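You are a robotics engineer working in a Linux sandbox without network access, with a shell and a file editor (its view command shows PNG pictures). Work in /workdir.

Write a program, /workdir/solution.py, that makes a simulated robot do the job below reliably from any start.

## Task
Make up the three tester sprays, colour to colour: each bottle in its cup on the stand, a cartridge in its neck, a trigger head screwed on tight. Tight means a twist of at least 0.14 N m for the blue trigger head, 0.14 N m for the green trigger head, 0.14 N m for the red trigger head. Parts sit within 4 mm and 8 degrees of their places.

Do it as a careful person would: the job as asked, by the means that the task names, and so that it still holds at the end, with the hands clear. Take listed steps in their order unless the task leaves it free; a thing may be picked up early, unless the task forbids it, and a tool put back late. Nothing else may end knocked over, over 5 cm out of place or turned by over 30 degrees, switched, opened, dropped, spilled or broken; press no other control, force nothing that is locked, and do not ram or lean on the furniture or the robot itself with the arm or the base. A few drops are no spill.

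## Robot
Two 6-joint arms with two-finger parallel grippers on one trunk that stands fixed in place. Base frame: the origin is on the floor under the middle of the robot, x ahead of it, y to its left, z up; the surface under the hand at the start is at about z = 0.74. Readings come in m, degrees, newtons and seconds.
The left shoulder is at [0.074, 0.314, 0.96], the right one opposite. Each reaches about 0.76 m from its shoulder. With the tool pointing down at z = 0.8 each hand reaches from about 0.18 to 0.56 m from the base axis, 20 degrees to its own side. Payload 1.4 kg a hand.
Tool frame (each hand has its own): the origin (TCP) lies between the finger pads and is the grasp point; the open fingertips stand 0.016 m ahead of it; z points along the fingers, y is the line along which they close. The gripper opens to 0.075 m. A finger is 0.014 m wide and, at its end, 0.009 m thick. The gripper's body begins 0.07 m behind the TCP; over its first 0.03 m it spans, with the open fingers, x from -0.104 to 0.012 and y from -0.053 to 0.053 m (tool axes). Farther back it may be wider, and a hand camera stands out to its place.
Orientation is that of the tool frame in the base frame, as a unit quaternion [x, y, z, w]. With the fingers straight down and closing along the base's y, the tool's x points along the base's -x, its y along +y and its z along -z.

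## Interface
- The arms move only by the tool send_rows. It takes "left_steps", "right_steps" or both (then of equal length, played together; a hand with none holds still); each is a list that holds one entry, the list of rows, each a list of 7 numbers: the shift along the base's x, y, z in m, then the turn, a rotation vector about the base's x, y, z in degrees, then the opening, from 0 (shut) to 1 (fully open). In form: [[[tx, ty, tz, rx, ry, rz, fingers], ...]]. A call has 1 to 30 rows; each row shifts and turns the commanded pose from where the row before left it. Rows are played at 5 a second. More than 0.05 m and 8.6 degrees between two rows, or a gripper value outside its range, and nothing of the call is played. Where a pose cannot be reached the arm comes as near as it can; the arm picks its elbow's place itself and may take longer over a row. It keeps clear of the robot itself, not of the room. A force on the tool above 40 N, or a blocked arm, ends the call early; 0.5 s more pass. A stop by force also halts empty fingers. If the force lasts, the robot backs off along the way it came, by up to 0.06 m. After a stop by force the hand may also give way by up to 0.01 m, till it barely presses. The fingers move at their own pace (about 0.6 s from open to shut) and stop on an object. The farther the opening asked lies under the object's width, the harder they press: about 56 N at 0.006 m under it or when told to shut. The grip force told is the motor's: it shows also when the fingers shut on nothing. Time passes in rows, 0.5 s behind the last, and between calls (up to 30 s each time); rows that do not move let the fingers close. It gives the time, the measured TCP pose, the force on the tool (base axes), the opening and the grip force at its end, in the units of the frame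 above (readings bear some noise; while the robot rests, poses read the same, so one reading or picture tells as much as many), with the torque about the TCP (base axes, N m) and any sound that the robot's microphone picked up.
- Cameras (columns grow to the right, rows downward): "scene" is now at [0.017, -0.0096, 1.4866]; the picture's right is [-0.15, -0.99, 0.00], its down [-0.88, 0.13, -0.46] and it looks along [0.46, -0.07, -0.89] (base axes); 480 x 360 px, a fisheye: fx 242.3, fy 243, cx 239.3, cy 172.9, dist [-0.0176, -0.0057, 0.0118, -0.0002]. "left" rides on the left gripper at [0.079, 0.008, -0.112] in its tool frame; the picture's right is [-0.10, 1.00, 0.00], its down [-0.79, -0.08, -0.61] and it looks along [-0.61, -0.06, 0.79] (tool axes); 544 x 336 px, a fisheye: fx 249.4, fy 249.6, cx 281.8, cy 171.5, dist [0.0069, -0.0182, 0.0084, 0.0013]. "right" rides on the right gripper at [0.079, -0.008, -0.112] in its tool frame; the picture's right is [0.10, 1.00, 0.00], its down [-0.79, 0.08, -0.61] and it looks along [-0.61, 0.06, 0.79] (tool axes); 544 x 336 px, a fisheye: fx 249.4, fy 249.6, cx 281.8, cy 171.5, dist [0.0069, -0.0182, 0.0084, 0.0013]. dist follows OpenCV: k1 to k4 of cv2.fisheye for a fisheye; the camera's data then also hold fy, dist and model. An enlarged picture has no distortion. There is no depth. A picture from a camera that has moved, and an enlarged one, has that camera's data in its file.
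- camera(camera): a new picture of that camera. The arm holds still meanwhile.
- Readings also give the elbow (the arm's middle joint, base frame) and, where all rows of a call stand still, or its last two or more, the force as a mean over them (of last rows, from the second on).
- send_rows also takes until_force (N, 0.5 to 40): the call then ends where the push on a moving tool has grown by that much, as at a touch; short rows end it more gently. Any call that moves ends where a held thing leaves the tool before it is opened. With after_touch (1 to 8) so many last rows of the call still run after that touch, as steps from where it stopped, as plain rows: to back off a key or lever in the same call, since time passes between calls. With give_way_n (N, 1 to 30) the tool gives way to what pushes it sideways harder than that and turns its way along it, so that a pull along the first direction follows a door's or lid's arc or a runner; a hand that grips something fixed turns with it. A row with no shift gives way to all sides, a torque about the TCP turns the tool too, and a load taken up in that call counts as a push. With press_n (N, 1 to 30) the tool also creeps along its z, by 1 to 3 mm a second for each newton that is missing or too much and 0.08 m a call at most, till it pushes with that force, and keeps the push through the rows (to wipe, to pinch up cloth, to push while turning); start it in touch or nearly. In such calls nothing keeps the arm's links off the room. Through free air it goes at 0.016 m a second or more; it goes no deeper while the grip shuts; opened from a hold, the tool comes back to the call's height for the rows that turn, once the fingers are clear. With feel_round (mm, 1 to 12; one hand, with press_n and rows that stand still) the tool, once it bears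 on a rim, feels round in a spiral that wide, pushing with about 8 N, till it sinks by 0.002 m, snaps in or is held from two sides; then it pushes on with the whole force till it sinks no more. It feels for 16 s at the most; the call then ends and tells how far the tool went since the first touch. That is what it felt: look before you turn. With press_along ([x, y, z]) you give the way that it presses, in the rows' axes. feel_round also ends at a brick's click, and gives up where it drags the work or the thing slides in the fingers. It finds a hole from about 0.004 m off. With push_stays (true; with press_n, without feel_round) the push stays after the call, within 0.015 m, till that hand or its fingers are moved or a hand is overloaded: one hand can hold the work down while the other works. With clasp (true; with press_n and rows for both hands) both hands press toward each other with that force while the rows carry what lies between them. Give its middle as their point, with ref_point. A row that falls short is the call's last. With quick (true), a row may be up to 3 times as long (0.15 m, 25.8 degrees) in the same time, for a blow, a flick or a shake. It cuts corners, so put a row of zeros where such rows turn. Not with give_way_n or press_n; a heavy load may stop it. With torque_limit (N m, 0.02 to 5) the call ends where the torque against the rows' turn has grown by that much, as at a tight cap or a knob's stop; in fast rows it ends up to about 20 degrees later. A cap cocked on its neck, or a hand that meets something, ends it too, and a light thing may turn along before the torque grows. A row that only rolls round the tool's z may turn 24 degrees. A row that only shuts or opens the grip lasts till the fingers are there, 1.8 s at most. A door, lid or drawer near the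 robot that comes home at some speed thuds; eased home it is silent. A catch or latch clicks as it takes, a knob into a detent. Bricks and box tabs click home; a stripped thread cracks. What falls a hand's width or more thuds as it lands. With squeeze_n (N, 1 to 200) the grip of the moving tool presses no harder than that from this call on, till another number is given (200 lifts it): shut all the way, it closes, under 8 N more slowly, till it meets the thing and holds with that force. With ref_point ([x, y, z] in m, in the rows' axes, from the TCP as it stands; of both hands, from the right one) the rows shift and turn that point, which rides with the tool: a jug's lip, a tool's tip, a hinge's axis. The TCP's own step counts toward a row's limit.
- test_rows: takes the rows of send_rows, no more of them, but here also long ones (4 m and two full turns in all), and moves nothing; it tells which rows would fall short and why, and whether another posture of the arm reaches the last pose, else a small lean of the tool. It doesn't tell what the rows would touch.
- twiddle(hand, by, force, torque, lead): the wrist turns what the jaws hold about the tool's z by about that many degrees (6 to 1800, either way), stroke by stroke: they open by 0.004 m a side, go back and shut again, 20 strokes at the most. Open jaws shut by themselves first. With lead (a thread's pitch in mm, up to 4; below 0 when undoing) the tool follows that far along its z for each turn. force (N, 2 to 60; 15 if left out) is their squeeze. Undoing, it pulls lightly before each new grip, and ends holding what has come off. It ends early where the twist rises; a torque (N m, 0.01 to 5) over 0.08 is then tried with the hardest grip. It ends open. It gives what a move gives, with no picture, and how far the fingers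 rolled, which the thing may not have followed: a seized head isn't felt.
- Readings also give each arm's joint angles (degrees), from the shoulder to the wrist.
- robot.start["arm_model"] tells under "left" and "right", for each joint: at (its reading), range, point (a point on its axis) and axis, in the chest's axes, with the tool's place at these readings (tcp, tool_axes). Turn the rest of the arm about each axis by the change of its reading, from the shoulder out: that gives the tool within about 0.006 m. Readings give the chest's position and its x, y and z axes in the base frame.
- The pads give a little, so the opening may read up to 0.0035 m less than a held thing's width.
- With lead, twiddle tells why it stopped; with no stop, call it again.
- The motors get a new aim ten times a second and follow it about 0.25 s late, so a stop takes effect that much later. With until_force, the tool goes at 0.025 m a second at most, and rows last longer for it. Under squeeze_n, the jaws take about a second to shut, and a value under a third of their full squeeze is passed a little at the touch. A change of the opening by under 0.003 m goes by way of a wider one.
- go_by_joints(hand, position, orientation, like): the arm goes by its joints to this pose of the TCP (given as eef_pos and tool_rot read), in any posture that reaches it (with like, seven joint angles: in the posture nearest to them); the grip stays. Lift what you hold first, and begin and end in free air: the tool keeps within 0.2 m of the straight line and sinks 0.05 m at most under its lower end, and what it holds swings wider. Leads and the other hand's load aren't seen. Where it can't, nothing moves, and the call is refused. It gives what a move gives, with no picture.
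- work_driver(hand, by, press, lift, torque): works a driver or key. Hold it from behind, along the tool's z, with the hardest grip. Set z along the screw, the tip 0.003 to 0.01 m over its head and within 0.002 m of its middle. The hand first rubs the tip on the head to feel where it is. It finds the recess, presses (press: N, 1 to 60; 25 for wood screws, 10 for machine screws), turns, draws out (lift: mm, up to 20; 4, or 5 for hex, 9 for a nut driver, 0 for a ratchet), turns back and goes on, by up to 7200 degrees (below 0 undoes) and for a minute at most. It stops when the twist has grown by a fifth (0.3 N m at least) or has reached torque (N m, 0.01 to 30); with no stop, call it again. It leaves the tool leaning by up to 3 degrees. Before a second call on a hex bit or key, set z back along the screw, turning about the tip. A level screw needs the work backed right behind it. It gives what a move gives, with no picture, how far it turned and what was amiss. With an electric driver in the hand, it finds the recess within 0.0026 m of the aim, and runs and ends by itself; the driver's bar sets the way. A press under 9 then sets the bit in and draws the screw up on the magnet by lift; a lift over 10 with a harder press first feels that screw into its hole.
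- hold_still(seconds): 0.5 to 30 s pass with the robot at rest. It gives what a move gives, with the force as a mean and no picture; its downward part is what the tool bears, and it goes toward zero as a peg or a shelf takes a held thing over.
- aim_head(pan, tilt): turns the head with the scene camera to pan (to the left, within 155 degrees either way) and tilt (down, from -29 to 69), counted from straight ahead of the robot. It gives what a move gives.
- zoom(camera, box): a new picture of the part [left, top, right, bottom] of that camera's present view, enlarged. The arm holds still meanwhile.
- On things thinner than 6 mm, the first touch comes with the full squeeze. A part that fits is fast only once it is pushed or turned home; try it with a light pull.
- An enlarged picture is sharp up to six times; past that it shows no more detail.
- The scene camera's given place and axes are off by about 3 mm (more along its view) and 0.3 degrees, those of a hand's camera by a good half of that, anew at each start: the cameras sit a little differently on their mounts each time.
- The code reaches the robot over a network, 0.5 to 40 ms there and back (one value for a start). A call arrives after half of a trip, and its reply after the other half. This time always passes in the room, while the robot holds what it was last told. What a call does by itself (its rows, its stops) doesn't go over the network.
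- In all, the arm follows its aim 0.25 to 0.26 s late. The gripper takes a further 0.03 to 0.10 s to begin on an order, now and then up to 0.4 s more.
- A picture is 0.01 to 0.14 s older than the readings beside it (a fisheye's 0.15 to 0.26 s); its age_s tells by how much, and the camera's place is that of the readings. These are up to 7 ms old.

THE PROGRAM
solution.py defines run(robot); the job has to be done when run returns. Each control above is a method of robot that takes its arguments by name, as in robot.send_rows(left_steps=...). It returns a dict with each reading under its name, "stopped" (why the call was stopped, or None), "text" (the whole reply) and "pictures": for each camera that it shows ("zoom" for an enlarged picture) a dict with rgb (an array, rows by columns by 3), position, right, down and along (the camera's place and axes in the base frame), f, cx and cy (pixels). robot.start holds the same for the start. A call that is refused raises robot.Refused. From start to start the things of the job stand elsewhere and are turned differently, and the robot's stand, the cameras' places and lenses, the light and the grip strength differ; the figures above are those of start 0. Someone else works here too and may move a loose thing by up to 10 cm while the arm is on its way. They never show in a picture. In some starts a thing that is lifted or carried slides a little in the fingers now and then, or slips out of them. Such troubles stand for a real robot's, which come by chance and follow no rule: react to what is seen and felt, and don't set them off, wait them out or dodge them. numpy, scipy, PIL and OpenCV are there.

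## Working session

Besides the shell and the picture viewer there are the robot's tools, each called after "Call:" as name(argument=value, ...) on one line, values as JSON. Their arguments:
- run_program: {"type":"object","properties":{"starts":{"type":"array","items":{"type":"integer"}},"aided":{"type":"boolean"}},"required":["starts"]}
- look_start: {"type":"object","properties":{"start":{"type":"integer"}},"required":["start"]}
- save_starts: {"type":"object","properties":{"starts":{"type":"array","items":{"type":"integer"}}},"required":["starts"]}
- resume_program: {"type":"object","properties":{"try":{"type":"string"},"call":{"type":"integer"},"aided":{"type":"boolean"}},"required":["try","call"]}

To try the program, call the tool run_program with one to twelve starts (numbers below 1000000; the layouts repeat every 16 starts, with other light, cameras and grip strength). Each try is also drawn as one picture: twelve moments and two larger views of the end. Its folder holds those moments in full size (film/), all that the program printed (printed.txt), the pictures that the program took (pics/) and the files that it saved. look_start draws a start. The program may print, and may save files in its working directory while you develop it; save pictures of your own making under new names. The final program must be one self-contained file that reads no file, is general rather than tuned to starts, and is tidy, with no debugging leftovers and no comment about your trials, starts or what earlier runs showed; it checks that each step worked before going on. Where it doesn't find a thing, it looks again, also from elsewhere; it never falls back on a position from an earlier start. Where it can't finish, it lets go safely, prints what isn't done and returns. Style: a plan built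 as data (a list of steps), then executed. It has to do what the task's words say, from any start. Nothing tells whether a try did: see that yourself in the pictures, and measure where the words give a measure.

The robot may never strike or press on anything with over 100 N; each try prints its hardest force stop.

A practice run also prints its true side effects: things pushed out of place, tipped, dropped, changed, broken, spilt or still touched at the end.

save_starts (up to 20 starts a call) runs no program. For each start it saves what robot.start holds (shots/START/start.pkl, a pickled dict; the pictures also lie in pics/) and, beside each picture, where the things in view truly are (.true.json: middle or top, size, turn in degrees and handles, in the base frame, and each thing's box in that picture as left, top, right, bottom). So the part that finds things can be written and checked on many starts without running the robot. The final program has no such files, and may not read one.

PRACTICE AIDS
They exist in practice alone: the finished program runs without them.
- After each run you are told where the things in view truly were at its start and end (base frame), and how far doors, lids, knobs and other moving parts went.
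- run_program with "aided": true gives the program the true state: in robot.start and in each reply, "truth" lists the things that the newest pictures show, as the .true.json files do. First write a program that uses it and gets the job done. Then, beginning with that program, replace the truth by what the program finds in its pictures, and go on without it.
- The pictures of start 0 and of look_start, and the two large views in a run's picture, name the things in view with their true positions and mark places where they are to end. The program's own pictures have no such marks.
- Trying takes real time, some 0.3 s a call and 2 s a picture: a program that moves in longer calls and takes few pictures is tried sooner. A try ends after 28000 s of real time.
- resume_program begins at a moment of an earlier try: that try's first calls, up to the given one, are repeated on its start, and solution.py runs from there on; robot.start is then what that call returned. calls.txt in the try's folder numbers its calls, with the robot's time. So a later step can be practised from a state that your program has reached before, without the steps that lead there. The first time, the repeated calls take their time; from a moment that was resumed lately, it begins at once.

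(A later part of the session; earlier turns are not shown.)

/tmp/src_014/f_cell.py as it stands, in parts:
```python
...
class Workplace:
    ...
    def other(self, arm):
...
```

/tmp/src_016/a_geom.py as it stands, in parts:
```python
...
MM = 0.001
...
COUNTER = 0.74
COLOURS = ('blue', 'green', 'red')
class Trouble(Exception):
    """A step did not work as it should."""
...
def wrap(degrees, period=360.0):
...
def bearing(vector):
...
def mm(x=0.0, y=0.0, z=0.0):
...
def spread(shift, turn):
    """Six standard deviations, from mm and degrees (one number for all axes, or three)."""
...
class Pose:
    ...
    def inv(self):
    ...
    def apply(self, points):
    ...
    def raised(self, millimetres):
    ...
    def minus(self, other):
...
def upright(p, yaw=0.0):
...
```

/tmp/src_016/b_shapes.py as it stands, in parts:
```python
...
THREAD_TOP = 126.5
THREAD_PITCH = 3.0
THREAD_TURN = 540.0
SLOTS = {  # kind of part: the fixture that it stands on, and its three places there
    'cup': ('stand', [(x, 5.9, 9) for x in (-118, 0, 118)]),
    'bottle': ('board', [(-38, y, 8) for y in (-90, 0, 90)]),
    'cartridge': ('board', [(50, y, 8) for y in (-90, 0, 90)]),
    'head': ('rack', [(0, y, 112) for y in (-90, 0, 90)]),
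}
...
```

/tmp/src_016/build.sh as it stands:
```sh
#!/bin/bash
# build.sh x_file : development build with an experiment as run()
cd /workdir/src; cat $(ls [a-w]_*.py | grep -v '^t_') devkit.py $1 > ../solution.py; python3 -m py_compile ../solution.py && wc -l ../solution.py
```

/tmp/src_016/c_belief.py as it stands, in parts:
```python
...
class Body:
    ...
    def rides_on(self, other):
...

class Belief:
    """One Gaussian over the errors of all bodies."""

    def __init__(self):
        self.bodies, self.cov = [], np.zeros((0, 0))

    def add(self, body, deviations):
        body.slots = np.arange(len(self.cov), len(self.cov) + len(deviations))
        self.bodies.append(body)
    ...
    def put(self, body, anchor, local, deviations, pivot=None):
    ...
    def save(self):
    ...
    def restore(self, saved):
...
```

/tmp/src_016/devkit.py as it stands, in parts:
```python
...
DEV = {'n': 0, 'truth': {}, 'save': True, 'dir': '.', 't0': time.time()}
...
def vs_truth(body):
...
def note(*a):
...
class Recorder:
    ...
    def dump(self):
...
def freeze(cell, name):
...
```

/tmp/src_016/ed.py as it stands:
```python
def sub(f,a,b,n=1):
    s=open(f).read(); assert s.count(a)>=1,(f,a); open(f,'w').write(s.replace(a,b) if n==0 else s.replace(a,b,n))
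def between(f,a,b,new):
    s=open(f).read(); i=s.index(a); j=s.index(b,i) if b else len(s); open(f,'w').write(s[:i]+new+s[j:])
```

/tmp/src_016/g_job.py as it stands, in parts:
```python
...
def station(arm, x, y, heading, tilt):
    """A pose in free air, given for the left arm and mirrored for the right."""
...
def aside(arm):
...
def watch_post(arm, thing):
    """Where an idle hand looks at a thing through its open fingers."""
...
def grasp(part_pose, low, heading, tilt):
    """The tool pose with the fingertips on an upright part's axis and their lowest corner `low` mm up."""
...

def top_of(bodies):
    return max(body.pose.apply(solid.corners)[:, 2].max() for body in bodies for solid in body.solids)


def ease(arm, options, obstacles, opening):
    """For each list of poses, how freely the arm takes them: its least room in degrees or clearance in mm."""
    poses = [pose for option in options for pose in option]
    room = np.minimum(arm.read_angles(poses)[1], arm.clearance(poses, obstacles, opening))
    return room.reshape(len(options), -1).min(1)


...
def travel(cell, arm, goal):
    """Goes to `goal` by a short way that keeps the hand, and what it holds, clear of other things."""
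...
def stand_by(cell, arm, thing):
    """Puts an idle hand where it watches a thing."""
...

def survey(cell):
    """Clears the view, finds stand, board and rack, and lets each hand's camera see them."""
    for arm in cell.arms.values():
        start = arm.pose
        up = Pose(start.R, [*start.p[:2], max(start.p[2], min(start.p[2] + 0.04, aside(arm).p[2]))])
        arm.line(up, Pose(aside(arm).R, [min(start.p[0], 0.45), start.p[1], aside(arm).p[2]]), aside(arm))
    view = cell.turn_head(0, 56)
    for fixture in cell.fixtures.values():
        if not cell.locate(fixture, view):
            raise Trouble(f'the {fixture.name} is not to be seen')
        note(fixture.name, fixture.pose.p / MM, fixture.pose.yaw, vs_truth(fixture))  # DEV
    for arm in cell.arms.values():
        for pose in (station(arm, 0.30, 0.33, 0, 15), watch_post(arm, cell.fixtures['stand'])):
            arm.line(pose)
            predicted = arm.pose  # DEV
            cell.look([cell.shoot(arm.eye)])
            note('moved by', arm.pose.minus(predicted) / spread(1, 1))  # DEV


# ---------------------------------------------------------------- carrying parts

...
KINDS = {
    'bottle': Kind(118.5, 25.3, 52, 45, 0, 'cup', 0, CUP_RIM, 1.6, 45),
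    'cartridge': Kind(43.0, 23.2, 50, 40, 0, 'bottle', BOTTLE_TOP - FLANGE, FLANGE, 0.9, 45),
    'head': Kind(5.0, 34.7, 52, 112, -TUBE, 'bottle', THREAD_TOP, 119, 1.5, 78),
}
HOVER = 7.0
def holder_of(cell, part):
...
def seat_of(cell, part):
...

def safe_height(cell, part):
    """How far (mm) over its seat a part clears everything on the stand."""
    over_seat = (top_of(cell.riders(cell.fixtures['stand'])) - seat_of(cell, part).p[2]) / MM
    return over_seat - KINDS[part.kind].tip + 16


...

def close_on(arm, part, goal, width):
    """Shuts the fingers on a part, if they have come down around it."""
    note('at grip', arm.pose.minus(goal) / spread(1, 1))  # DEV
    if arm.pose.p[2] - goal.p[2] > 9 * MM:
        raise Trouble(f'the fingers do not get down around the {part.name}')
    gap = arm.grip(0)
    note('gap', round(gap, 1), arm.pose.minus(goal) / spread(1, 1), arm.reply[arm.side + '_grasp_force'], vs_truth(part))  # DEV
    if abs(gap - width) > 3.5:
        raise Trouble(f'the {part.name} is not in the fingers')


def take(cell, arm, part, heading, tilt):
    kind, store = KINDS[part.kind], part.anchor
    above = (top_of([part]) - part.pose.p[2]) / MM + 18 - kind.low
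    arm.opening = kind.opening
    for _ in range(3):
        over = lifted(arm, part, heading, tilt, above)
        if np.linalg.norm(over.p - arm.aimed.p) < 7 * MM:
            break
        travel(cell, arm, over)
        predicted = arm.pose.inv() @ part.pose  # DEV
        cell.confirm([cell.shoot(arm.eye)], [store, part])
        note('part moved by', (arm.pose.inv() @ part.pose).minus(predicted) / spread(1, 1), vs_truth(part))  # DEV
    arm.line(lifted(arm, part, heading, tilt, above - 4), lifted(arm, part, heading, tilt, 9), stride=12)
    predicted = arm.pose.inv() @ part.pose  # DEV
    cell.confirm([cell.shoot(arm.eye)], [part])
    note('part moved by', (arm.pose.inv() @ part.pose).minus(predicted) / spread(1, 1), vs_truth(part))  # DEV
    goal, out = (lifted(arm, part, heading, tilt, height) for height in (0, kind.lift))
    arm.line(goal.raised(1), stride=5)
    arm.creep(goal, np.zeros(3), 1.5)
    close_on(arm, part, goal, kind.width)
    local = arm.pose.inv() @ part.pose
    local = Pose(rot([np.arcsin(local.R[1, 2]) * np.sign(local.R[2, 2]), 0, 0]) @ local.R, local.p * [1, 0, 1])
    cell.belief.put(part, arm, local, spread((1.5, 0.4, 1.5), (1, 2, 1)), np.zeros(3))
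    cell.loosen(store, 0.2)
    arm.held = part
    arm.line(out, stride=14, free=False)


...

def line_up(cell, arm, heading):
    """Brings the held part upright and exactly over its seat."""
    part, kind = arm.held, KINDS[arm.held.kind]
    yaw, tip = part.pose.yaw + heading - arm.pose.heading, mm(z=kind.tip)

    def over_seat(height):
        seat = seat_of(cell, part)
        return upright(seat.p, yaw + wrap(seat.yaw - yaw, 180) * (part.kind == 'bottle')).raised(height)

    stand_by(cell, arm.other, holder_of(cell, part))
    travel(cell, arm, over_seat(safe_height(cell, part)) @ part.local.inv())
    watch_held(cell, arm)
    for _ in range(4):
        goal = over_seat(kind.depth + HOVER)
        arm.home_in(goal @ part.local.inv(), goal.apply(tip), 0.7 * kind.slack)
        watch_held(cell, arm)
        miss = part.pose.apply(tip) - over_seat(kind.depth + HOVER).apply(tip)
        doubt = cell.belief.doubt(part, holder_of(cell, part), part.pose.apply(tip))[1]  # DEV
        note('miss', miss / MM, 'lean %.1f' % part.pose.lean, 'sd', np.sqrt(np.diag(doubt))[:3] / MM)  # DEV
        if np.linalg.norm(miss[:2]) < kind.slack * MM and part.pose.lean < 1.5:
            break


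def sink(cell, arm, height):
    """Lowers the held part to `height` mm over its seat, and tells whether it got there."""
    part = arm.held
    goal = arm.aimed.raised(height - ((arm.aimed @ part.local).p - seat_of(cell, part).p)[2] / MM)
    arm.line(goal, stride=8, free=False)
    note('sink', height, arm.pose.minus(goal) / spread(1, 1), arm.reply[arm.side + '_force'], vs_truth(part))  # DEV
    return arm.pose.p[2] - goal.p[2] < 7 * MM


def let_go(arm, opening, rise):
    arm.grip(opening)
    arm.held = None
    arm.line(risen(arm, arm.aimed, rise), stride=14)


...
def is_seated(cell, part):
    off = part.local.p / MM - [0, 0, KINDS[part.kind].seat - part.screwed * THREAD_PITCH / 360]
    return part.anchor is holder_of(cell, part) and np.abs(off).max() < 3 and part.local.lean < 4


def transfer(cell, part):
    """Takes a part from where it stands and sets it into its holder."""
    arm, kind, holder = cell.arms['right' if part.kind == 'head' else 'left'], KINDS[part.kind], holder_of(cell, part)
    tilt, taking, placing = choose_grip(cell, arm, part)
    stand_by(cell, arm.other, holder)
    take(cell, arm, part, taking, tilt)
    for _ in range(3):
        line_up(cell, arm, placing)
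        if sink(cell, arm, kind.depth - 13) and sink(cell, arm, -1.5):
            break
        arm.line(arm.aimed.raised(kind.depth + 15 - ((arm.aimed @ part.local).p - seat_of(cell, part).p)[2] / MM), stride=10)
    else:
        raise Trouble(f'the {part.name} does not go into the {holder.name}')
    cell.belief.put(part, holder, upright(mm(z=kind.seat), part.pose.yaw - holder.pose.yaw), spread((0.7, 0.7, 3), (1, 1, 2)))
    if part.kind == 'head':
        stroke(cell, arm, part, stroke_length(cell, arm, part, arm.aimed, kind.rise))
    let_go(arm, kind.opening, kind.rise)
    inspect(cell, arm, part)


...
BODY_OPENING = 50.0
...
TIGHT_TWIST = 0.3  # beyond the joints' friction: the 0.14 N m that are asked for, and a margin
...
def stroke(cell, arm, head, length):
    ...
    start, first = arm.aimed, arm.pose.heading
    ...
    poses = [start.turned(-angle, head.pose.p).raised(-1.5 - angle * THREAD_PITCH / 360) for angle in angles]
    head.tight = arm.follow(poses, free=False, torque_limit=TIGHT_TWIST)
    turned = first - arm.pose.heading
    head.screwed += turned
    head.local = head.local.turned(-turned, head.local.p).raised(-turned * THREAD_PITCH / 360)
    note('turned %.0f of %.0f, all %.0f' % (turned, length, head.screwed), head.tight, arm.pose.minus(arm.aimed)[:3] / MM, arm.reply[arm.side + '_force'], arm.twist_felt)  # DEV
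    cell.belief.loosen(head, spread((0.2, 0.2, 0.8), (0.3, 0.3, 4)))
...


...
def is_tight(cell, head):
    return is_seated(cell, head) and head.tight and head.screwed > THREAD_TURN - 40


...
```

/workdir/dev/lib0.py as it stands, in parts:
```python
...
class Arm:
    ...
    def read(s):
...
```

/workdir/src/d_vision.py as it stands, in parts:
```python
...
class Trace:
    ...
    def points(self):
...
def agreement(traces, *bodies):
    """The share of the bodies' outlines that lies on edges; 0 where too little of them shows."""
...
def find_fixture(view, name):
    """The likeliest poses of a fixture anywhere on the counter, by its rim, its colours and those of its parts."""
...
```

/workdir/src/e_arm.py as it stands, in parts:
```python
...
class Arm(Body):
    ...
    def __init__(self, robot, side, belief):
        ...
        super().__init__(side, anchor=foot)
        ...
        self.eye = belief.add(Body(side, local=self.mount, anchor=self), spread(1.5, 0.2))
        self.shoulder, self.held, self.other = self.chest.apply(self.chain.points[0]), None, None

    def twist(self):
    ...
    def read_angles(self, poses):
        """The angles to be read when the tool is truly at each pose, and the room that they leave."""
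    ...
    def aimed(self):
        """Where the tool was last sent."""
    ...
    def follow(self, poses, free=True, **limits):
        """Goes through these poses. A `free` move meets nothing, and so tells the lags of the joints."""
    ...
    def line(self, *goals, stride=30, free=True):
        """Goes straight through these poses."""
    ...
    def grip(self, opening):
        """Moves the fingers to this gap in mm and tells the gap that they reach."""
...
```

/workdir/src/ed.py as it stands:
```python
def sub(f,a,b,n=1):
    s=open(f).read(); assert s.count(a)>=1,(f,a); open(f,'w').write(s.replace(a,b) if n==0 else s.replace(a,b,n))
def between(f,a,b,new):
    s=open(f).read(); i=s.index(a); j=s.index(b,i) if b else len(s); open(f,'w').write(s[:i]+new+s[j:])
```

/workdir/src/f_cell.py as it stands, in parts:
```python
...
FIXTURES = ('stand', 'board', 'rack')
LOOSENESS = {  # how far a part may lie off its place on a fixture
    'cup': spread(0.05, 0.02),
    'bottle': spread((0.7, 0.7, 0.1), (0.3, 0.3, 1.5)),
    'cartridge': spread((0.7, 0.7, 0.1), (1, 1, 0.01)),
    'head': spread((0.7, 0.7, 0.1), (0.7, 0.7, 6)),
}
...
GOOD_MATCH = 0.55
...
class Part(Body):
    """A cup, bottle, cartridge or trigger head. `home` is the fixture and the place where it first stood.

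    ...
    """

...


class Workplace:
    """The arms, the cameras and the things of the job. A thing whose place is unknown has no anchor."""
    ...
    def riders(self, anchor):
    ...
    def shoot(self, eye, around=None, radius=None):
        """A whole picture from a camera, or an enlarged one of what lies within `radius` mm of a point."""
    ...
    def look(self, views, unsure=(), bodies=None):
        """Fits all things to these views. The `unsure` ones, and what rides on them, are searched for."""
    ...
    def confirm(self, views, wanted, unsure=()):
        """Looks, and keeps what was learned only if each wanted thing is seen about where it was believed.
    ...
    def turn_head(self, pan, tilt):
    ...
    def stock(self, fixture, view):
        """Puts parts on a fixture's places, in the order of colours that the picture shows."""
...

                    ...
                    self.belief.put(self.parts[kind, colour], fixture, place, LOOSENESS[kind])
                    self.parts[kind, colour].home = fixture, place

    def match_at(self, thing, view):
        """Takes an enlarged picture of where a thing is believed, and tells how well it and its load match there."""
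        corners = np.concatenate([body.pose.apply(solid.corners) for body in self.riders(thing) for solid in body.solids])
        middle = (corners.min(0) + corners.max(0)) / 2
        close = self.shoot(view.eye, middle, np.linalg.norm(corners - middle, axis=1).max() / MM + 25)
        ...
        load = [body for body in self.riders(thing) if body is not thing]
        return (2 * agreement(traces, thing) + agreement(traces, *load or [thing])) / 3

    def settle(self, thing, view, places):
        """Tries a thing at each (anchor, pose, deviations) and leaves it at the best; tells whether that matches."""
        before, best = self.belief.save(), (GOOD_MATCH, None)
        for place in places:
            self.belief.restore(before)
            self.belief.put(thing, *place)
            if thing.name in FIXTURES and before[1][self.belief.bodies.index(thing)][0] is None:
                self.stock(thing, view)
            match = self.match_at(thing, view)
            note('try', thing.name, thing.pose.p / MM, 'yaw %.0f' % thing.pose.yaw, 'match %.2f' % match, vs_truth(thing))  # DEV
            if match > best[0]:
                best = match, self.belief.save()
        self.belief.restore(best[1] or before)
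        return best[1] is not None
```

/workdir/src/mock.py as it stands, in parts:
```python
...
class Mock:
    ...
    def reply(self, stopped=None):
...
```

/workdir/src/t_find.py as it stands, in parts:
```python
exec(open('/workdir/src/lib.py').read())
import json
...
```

```bash
cd /workdir/src; cat > /tmp/e3.py <<'E'
import sys; sys.path.insert(0,'/workdir/src')
from ed import *
sub('e_arm.py','''        self.shoulder, self.held, self.other = self.chest.apply(self.chain.points[0]), None, None
''','''        self.shoulder, self.other = self.chest.apply(self.chain.points[0]), None

    @property
    def held(self):
        return next((body for body in self.belief.bodies if body.anchor is self and body is not self.eye), None)
''')
between('f_cell.py','    def settle',None,'''    def settle(self, thing, view, places):
        """Tries a thing at each (anchor, pose, deviations), leaves it at the best and tells whether that matches."""
        before, best = self.belief.save(), (GOOD_MATCH, None)
        for place in places:
            self.belief.restore(before)
            fresh = thing.anchor is None
            self.belief.put(thing, *place)
            if fresh:
                self.stock(thing, view)
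            match = self.match_at(thing, view)
            note('try', thing.name, thing.pose.p / MM, 'yaw %.0f' % thing.pose.yaw, 'match %.2f' % match, vs_truth(thing))  # DEV
            if match > best[0]:
                best = match, self.belief.save()
        self.belief.restore(best[1] or before)
        return best[1] is not None

    def locate(self, fixture, view):
        """Looks for a fixture where it was last seen, or else all over the counter; tells whether it was found."""
        deviations = spread((7, 7, 0.1), (0.02, 0.02, 3))
        if fixture.anchor and self.settle(fixture, view, [(self.counter, fixture.local, deviations)]):
            return True
        return self.settle(fixture, view, [(self.counter, pose, deviations) for pose in find_fixture(view, fixture.name)])
''')
sub('f_cell.py','''                    self.parts[kind, colour].home = fixture, place
''','')
sub('f_cell.py','''A cup, bottle, cartridge or trigger head. `home` is the fixture and the place where it first stood.''','''A cup, bottle, cartridge or trigger head. `home` is the (fixture, pose) where it first stood.''')
between('g_job.py','def survey','# ---------------------------------------------------------------- carrying','''def back_off(cell, arm):
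    """Lifts a hand, and what it holds, straight up from among the things, as far as the arm reaches."""
    lowest = min([arm.pose.p[2] - 20 * MM] + [heights(cell.riders(arm)).min(initial=np.inf)])
    way = [arm.aimed.raised(z) for z in np.arange(10, min(COUNTER + 0.25 - lowest, 0.14) / MM, 10)]
    if way:
        way = way[:np.r_[arm.read_angles(way)[1] > 1, False].argmin()]
    if way:
        arm.follow(way, free=False)


def outlooks(cell):
    """Whole pictures of the counter from ever new places, with the hands out of the way."""
    for arm in cell.arms.values():
        back_off(cell, arm)
        travel(cell, arm, aside(arm))
    for pan in (0, 30, -30):
        yield cell.turn_head(pan, 56)
    for arm in cell.arms.values():
        travel(cell, arm, station(arm, 0.30, 0.22, 0, 10))
        yield cell.shoot(arm.eye)
        travel(cell, arm, aside(arm))


def survey(cell):
    """Finds stand, board and rack, and lets each hand's camera see them."""
    missing = list(cell.fixtures.values())
    for view in outlooks(cell):
        missing = [fixture for fixture in missing if not cell.locate(fixture, view)]
        if not missing:
            break
    else:
        raise Trouble(f'the {missing[0].name} is not to be seen')
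    for part in cell.parts.values():
        part.home = part.home or (part.anchor, part.local)
    for arm in cell.arms.values():
        for pose in (station(arm, 0.30, 0.33, 0, 15), watch_post(arm, cell.fixtures['stand'])):
            travel(cell, arm, pose)
            predicted = arm.pose  # DEV
            cell.look([cell.shoot(arm.eye)])
            note('moved by', arm.pose.minus(predicted) / spread(1, 1))  # DEV


''')
E
echo
```

```text
(no output)
```

```bash
cd /workdir/src; python3 - <<'E'
s=open('/tmp/e3.py').read()
i=s.index('    def locate(self'); j=s.index("''')",i)
s=s[:i].rstrip(' \n')+'\n'+s[j:]
i=s.index("between('g_job.py','def survey'")
s=s[:i]
open('/tmp/e3.py','w').write(s)
E
python3 /tmp/e3.py
cat > /tmp/e4.py <<'E'
import sys; sys.path.insert(0,'/workdir/src')
from ed import *
between('g_job.py','def survey','# ---------------------------------------------------------------- carrying','''def back_off(cell, arm):
    """Lifts a hand, and what it holds, straight up from among the things, as far as the arm reaches."""
    lowest = corners_of(cell.riders(arm) + [arm])[:, 2].min()
    way = [arm.aimed.raised(z) for z in np.arange(0, np.clip(COUNTER + 0.24 - lowest, MM, 0.14) / MM, 10)]
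    way = way[1:np.r_[arm.read_angles(way)[1] > 1, False].argmin()]
    if way:
        arm.follow(way, free=False)


''')
between('g_job.py','def top_of','def ease','''def top_of(bodies):
    return corners_of(bodies)[:, 2].max()


''')
sub('c_belief.py','class Belief:','''def corners_of(bodies):
    return np.concatenate([body.pose.apply(solid.corners) for body in bodies for solid in body.solids])


class Belief:''')
sub('f_cell.py','''        corners = np.concatenate([body.pose.apply(solid.corners) for body in self.riders(thing) for solid in body.solids])
''','''        corners = corners_of(self.riders(thing))
''')
between('g_job.py','def safe_height','def close_on','''def sunk(part):
    """How high (mm) a part belongs on its holder, as far as it has been screwed on."""
    return KINDS[part.kind].seat - min(part.screwed, THREAD_TURN) * THREAD_PITCH / 360


def safe_height(cell, part):
    """How far (mm) over its seat a part clears everything on the stand."""
    others = [body for body in cell.riders(cell.fixtures['stand']) if body is not part]
    return (top_of(others) - seat_of(cell, part).p[2]) / MM - KINDS[part.kind].tip + 16


def lifted(arm, part, heading, tilt, height):
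    """The tool `height` mm over its hold on a part. Over a head it swings toward the arm, for more reach."""
    swing = np.clip(bearing(part.pose.p - arm.shoulder) - heading, -18, 18) * (part.kind == 'head')
    kind = KINDS[part.kind]
    return grasp(part.pose, kind.low, heading + swing * height / kind.lift, tilt).raised(height)


def merit(arm, options, obstacles, opening, heading):
    """For each list of poses: its ease, up to a point, less a little for facing away from `heading`."""
    facing = np.array([option[0].heading for option in options])
    return np.minimum(ease(arm, options, obstacles, opening), 18) - 0.03 * np.abs(facing - heading)


def placing_merit(cell, arm, part, holds):
    """How well a hand sets a part on its seat with each of these tool poses; a head is to be turned on from there."""
    others = [body for body in cell.things if body is not part and not body.rides_on(holder_of(cell, part))]
    heading = bearing(seat_of(cell, part).p - arm.shoulder) + 50 * (part.kind == 'head')
    over = safe_height(cell, part)
    return merit(arm, [[hold, hold.raised(over)] for hold in holds], others, KINDS[part.kind].opening, heading)


def choose_grip(cell, part):
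    """The arm, heading and tilt for taking a part that leave the most room, also for placing it."""
    kind, seat, best = KINDS[part.kind], seat_of(cell, part), (0.0,)
    others = [body for body in cell.things if body not in (part, part.anchor)]
    taking = placing = np.arange(-100.0, 101, 10)
    if part.kind == 'bottle':
        placing = taking + wrap(seat.yaw - part.pose.yaw, 180)
    if part.kind == 'head':
        taking = wrap(part.pose.yaw + np.array([-9, 0, 9, 171, 180, 189]))
    for arm, tilt in itertools.product(cell.arms.values(), range(25, 61, 5)):
        takes = [[lifted(arm, part, heading, tilt, kind.lift * share) for share in (0, 0.4, 1)] for heading in taking]
        take = merit(arm, takes, others, kind.opening, bearing(part.pose.p - arm.shoulder))
        place = placing_merit(cell, arm, part, [grasp(seat, kind.low, heading, tilt) for heading in placing])
        place = place if part.kind == 'bottle' else place.max()
        worth = np.minimum(take, place) + 0.1 * (take + place) + 0.08 * (60 - tilt)
        if worth.max() > best[0]:
            best = worth.max(), arm, taking[worth.argmax()], tilt
    if len(best) == 1:
        raise Trouble(f'neither hand gets at the {part.name}')
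    note('grip', part.name, best[1].side, np.array([best[0], *best[2:]]))  # DEV
    return best[1:]


def choose_yaw(cell, arm):
    """How the held part is best turned on its seat."""
    part, seat = arm.held, seat_of(cell, arm.held)
    yaws = seat.yaw + np.arange(0, 360, 180 if part.kind == 'bottle' else 10)
    return yaws[placing_merit(cell, arm, part, [upright(seat.p, yaw) @ part.local.inv() for yaw in yaws]).argmax()]


''')
sub('g_job.py','''    arm.held = part
    arm.line(out''','''    arm.line(out''')
sub('g_job.py','''    goal, out = (lifted(arm, part, heading, tilt, height) for height in (0, kind.lift))
''','''    lift = kind.depth + HOVER if store is holder_of(cell, part) else kind.lift
    goal, out = (lifted(arm, part, heading, tilt, height) for height in (0, lift))
''')
sub('g_job.py','''def line_up(cell, arm, heading):''','''def line_up(cell, arm):''')
sub('g_job.py','''    yaw, tip = part.pose.yaw + heading - arm.pose.heading, mm(z=kind.tip)
''','''    yaw, tip = choose_yaw(cell, arm), mm(z=kind.tip)
''')
sub('g_job.py','''    arm.held = None
''','')
sub('g_job.py','''[0, 0, KINDS[part.kind].seat - part.screwed * THREAD_PITCH / 360]''','[0, 0, sunk(part)]')
between('g_job.py','def transfer','    else:\n        raise Trouble(f\'the {part.name} does not go','''def transfer(cell, part):
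    """Takes a part from where it stands, unless it is in a hand already, and sets it into its holder."""
    kind, holder = KINDS[part.kind], holder_of(cell, part)
    if not isinstance(part.anchor, Arm):
        arm, *grip = choose_grip(cell, part)
        stand_by(cell, arm.other, holder)
        take(cell, arm, part, *grip)
    arm = part.anchor
    for _ in range(3):
        line_up(cell, arm)
        if sink(cell, arm, kind.depth - 13) and sink(cell, arm, -1.5):
            break
        sink(cell, arm, kind.depth + 15)
''')
sub('g_job.py','''    """Lowers the held part to `height` mm over its seat, and tells whether it got there."""''','''    """Moves the held part straight to `height` mm over its seat, and tells whether it got that low."""''')
sub('g_job.py','''    head.tight = arm.follow(poses, free=False, torque_limit=TIGHT_TWIST)
''','''    head.stops = head.stops + 1 if arm.follow(poses, free=False, torque_limit=TIGHT_TWIST) else 0
''')
sub('g_job.py',"head.screwed), head.tight,","head.screwed), head.stops,")
sub('g_job.py','''    return is_seated(cell, head) and head.tight and head.screwed > THREAD_TURN - 40
''','''    """The twist was felt with the thread run out, or else felt again and again with the head seen low."""
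    run_out = head.stops >= 1 and head.screwed > THREAD_TURN - 40
    low = head.stops >= 3 and head.local.p[2] / MM < THREAD_TOP - 3.5
    return is_seated(cell, head) and (run_out or low)
''')
E
python3 /tmp/e4.py
cat > h_plan.py <<'E'


# ---------------------------------------------------------------- finding things, at first and again

def outlooks(cell):
    """Whole pictures of the counter from ever new places, with the hands out of the way."""
    for arm in cell.arms.values():
        back_off(cell, arm)
        travel(cell, arm, aside(arm))
    for pan in (0, 30, -30):
        yield cell.turn_head(pan, 56)
    for arm in cell.arms.values():
        travel(cell, arm, station(arm, 0.30, 0.22, 0, 10))
        yield cell.shoot(arm.eye)
        travel(cell, arm, aside(arm))


def places_for(cell, thing, view):
    """Where a thing may be, as (anchor, pose, deviations)."""
    if thing.name in FIXTURES:
        poses = [thing.local] * (thing.anchor is not None) + find_fixture(view, thing.name)
        return [(cell.counter, pose, spread((7, 7, 0.1), (0.02, 0.02, 3))) for pose in poses]
    holder, loose = holder_of(cell, thing), spread(2, (2, 2, 20 if thing.kind == 'head' else 1))
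    yaw = thing.local.yaw - holder.pose.yaw
    return [(*thing.home, loose), (holder, upright(mm(z=sunk(thing)), yaw - wrap(yaw, 180) * (thing.kind == 'bottle')), loose)]


def survey(cell, *lost):
    """Finds stand, board, rack and the `lost` parts, and lets each hand's camera see them."""
    missing = [*cell.fixtures.values(), *lost]
    for view in outlooks(cell):
        missing = [thing for thing in missing if not cell.settle(thing, view, places_for(cell, thing, view))]
        if not missing:
            break
    else:
        raise Trouble(f'the {missing[0].name} is not to be seen')
    for part in cell.parts.values():
        part.home = part.home or (part.anchor, part.local)
    for arm in cell.arms.values():
        for pose in (station(arm, 0.30, 0.33, 0, 15), watch_post(arm, cell.fixtures['stand'])):
            travel(cell, arm, pose)
            predicted = arm.pose  # DEV
            cell.look([cell.shoot(arm.eye)])
            note('moved by', arm.pose.minus(predicted) / spread(1, 1))  # DEV


def recover(cell, part):
    """Keeps hold of a part that is still in the fingers, opens them otherwise, and finds everything anew."""
    in_hand = isinstance(part.anchor, Arm) and abs(part.anchor.grip(0) - KINDS[part.kind].width) < 3.5
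    if not in_hand:
        cell.belief.put(part, None, part.pose, np.zeros(6))
    for arm in cell.arms.values():
        if not arm.held and arm.opening < BODY_OPENING:
            arm.grip(BODY_OPENING)
    survey(cell, *[part] * (not in_hand))


def put_back(cell, arm):
    """Returns the held part to the place that it came from."""
    part = arm.held
    kind, (fixture, place) = KINDS[part.kind], part.home
    goal = fixture.pose @ place @ part.local.inv()
    if part.kind == 'cartridge':
        goal = upright((fixture.pose @ place).p, part.pose.yaw - arm.pose.heading) @ part.local.inv()
    back_off(cell, arm)
    travel(cell, arm, goal.raised(kind.lift))
    arm.line(goal, stride=8, free=False)
    cell.belief.put(part, fixture, place, LOOSENESS[part.kind])
    let_go(arm, kind.opening, kind.rise)


def review(cell, _):
    """Draws both hands back and looks once more at all that is on the stand."""
    stand = cell.fixtures['stand']
    for arm in cell.arms.values():
        stand_by(cell, arm, stand)
    cell.confirm([cell.shoot(arm.eye) for arm in cell.arms.values()],
                 [stand] + [part for part in cell.riders(stand)[1:] if part.kind == 'head'])


# ---------------------------------------------------------------- the plan

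Step = namedtuple('Step', 'aim act is_done part')
ATTEMPTS = 4


def make_plan(cell):
    """Bottles, then cartridges, then heads; each row begins at the cup farthest from the store that it comes from."""
    def row(kind):
        store = cell.fixtures[SLOTS[kind][0]]
        colours = sorted(COLOURS, key=lambda colour: -np.linalg.norm(cell.parts['cup', colour].pose.p - store.pose.p))
        return [cell.parts[kind, colour] for colour in colours]

    plan = [Step('in its cup', transfer, is_seated, bottle) for bottle in row('bottle')]
    plan += [Step('in its bottle', transfer, is_seated, cartridge) for cartridge in row('cartridge')]
    for head in row('head'):
        plan += [Step('on its bottle', transfer, is_seated, head), Step('tight', tighten, is_tight, head)]
    return plan


def attempt(cell, action, *arguments):
    """Runs an action and tells whether it went without trouble."""
    try:
        action(cell, *arguments)
        return True
    except (Trouble, cell.robot.Refused) as trouble:
        print(f'{action.__name__}: {trouble}')
        note('TROUBLE', action.__name__, trouble)  # DEV
        return False


def execute(cell, plan):
    """Does each step whose colour has come that far, looking anew and trying again after trouble."""
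    for index, step in enumerate(plan):
        if any(not other.is_done(cell, other.part) for other in plan[:index] if other.part.colour == step.part.colour):
            continue
        checkpoint(cell, index, step)  # DEV
        for tried in range(ATTEMPTS):
            if tried and not attempt(cell, recover, step.part):
                continue
            if step.is_done(cell, step.part) or attempt(cell, step.act, step.part) and step.is_done(cell, step.part):
                break
        if isinstance(step.part.anchor, Arm):
            attempt(cell, put_back, step.part.anchor)


def run(robot):
    cell = Workplace(robot)
    if not any(attempt(cell, survey) for _ in range(2)):
        print('Not done: nothing was made up, as the things were not found.')
        return
    plan = make_plan(cell)
    execute(cell, plan)
    attempt(cell, review, None)
    undone = [f'{step.part.name} {step.aim}' for step in plan if not step.is_done(cell, step.part)]
    print('Not done: ' + ', '.join(undone) if undone else 'All three sprays are made up.')
E
cat >> devkit.py <<'E'
def checkpoint(cell, k, step):
    note('STEP', k, step.act.__name__, step.part.name, 'clock', max(a.reply['clock'] for a in cell.arms.values()), 'call', len(cell.robot.log))
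    freeze(cell, 'cell%02d.pkl' % k)
E
cat > x_7.py <<'E'
plain_run = run
def run(robot):
    robot = Recorder(robot)
    try: plain_run(robot)
    finally: robot.dump()
E
cat t_mock.py; ./build.sh x_7.py; PAT="Error|line |MOCK|TROUBLE|VERD|grip |try |Not done|made up|PLAY|SLID" ./runmock.sh x_7.py 4 6
```

```text
import sys
exec(open('/workdir/src/lib.py').read()); exec(open('/workdir/src/mock.py').read())
exec(compile(open('/workdir/src/'+sys.argv[1]).read(), sys.argv[1], 'exec'))
DEV['save'] = False
for n in sys.argv[2:]:
    print('=== layout', n); m = Mock(int(n)); run(m); m.verdict()
1721 ../solution.py
    try stand [437.04   2.2  740.  ] yaw -72 match 0.99 
    try stand [435.92   3.86 740.  ] yaw 108 match 0.57 
    try board [448.08 313.35 739.99] yaw -90 match 1.00 
    try board [447.65 311.44 740.  ] yaw 90 match 0.60 
    try rack [ 452.03 -265.89  740.  ] yaw -95 match 1.00 
    try rack [ 452.16 -266.06  740.  ] yaw 85 match 0.89 
    grip red bottle left [ 21.79 -30.    40.  ]
    at grip [ 0.61  0.67  2.33  0.13 -0.29 -0.  ]
    grip green bottle left [ 22.73 -30.    30.  ]
    at grip [-0.23  0.03 -1.85 -0.11  0.33 -0.01]
    grip blue bottle left [ 23.41 -20.    25.  ]
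    at grip [ 0.13  0.1   0.69 -0.05  0.06 -0.04]
    grip red cartridge left [ 22.55 -10.    40.  ]
    at grip [ 0.36  0.05  1.36 -0.02 -0.06 -0.03]
    grip green cartridge left [ 23.3 -40.   25. ]
    at grip [ 0.5  -0.13  1.66 -0.08 -0.17 -0.02]
    grip blue cartridge left [24.25  0.   25.  ]
    at grip [-0.5   0.3  -0.85  0.01  0.23  0.03]
    grip blue head right [16.15 84.42 40.  ]
    at grip [-0.69  0.1  -3.11  0.05  0.45  0.04]
    at grip [ 0.26 -0.05  0.86 -0.04 -0.02 -0.04]
    at grip [ 0.24  0.    1.02 -0.03 -0.1  -0.04]
    at grip [ 0.22  0.04  1.02 -0.04 -0.07 -0.01]
    grip green head right [17.7  93.24 35.  ]
    at grip [ 0.16 -0.11  0.48  0.1   0.04 -0.04]
    at grip [ 0.13 -0.22  1.43  0.   -0.04  0.  ]
    at grip [ 0.11 -0.04  0.36  0.01  0.05 -0.03]
    at grip [ 0.08 -0.13  1.24  0.02 -0.03  0.  ]
    at grip [ 0.13 -0.03  0.57 -0.    0.02 -0.01]
    at grip [ 0.02 -0.07  1.07  0.06 -0.02 -0.03]
    at grip [ 0.08 -0.03 -0.05 -0.01  0.1  -0.02]
    grip red head right [21.29 75.74 35.  ]
    at grip [ 0.58 -0.09  2.57 -0.02 -0.32 -0.01]
    at grip [ 0.01 -0.05 -0.84 -0.07  0.21  0.02]
    at grip [ 0.27 -0.51  0.52 -0.03  0.01 -0.07]
    at grip [ 0.23 -0.45 -0.65 -0.09  0.16  0.02]
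    at grip [-0.12  0.05 -1.54  0.2   0.18  0.02]
    at grip [-0.02 -0.05 -0.11 -0.05  0.12  0.01]
All three sprays are made up.
VERDICT ok clock 472 calls 220 pics 105
    try stand [455.76  22.7  740.  ] yaw -98 match 0.99 
    try stand [465.59  21.4  740.  ] yaw 82 match 0.36 
    try board [438.06 315.11 740.  ] yaw -90 match 0.99 
    try board [437.85 313.93 740.  ] yaw 90 match 0.61 
    try rack [ 450.35 -259.41  740.  ] yaw -98 match 0.97 
    try rack [ 450.39 -259.48  740.  ] yaw 82 match 0.85 
    grip red bottle left [ 23.02 -10.    30.  ]
    at grip [ 0.89 -0.22  2.97  0.1  -0.44 -0.13]
    grip green bottle left [ 23.41 -10.    30.  ]
    at grip [-0.23 -0.31 -1.32 -0.06  0.27 -0.13]
    grip blue bottle left [ 23.75 -10.    25.  ]
    at grip [ 0.14 -0.3   1.35 -0.04 -0.09 -0.09]
    grip red cartridge left [ 23.83 -10.    30.  ]
    at grip [ 0.2  -0.26  1.52 -0.04 -0.06 -0.04]
    grip green cartridge left [ 24.24 -10.    25.  ]
    at grip [ 0.75 -0.41  2.53 -0.08 -0.32 -0.1 ]
    grip blue cartridge left [12.32  0.   25.  ]
    at grip [-0.52 -0.01 -0.37 -0.    0.18  0.01]
    grip blue head right [15.44 81.46 50.  ]
   MOCK hand touches blue head right -3 at 158
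    at grip [-0.32  0.   -1.9   0.12  0.3   0.  ]
    at grip [ 0.01 -0.21 -0.77  0.04  0.22 -0.04]
    at grip [ 0.   -0.23 -0.04  0.05  0.11 -0.05]
    at grip [-0.02 -0.24  0.23  0.05  0.07 -0.03]
    grip green head right [20.18 90.42 40.  ]
    at grip [ 0.14  0.06  0.86  0.01  0.02 -0.01]
    at grip [-0.09  0.28  0.61  0.04  0.05  0.05]
    at grip [-0.05 -0.11 -0.08 -0.07  0.1   0.03]
    at grip [-0.02  0.27  0.65  0.04  0.03  0.02]
    at grip [-0.06 -0.11  0.16 -0.04  0.11  0.01]
    at grip [-0.01  0.19  0.67 -0.01  0.08  0.05]
    at grip [-0.05 -0.11 -0.28 -0.09  0.13 -0.03]
    grip red head right [21.78 72.87 30.  ]
    at grip [ 0.67 -0.06  2.9  -0.01 -0.44 -0.03]
    at grip [-0.03 -0.14 -0.37 -0.1   0.11 -0.03]
    at grip [ 0.31 -0.66 -0.15 -0.01  0.11 -0.08]
    at grip [-0.06 -0.08  0.09 -0.07  0.08  0.01]
All three sprays are made up.
VERDICT ok clock 449 calls 207 pics 105
```

```bash
cd /workdir/src; python3 - <<'E'
from ed import *
sub('f_cell.py','(2 * agreement(traces, thing) + agreement(traces, *load or [thing])) / 3','(agreement(traces, thing) + agreement(traces, *load or [thing])) / 2')
E
./build.sh x_7.py
```

```text
1721 ../solution.py
```

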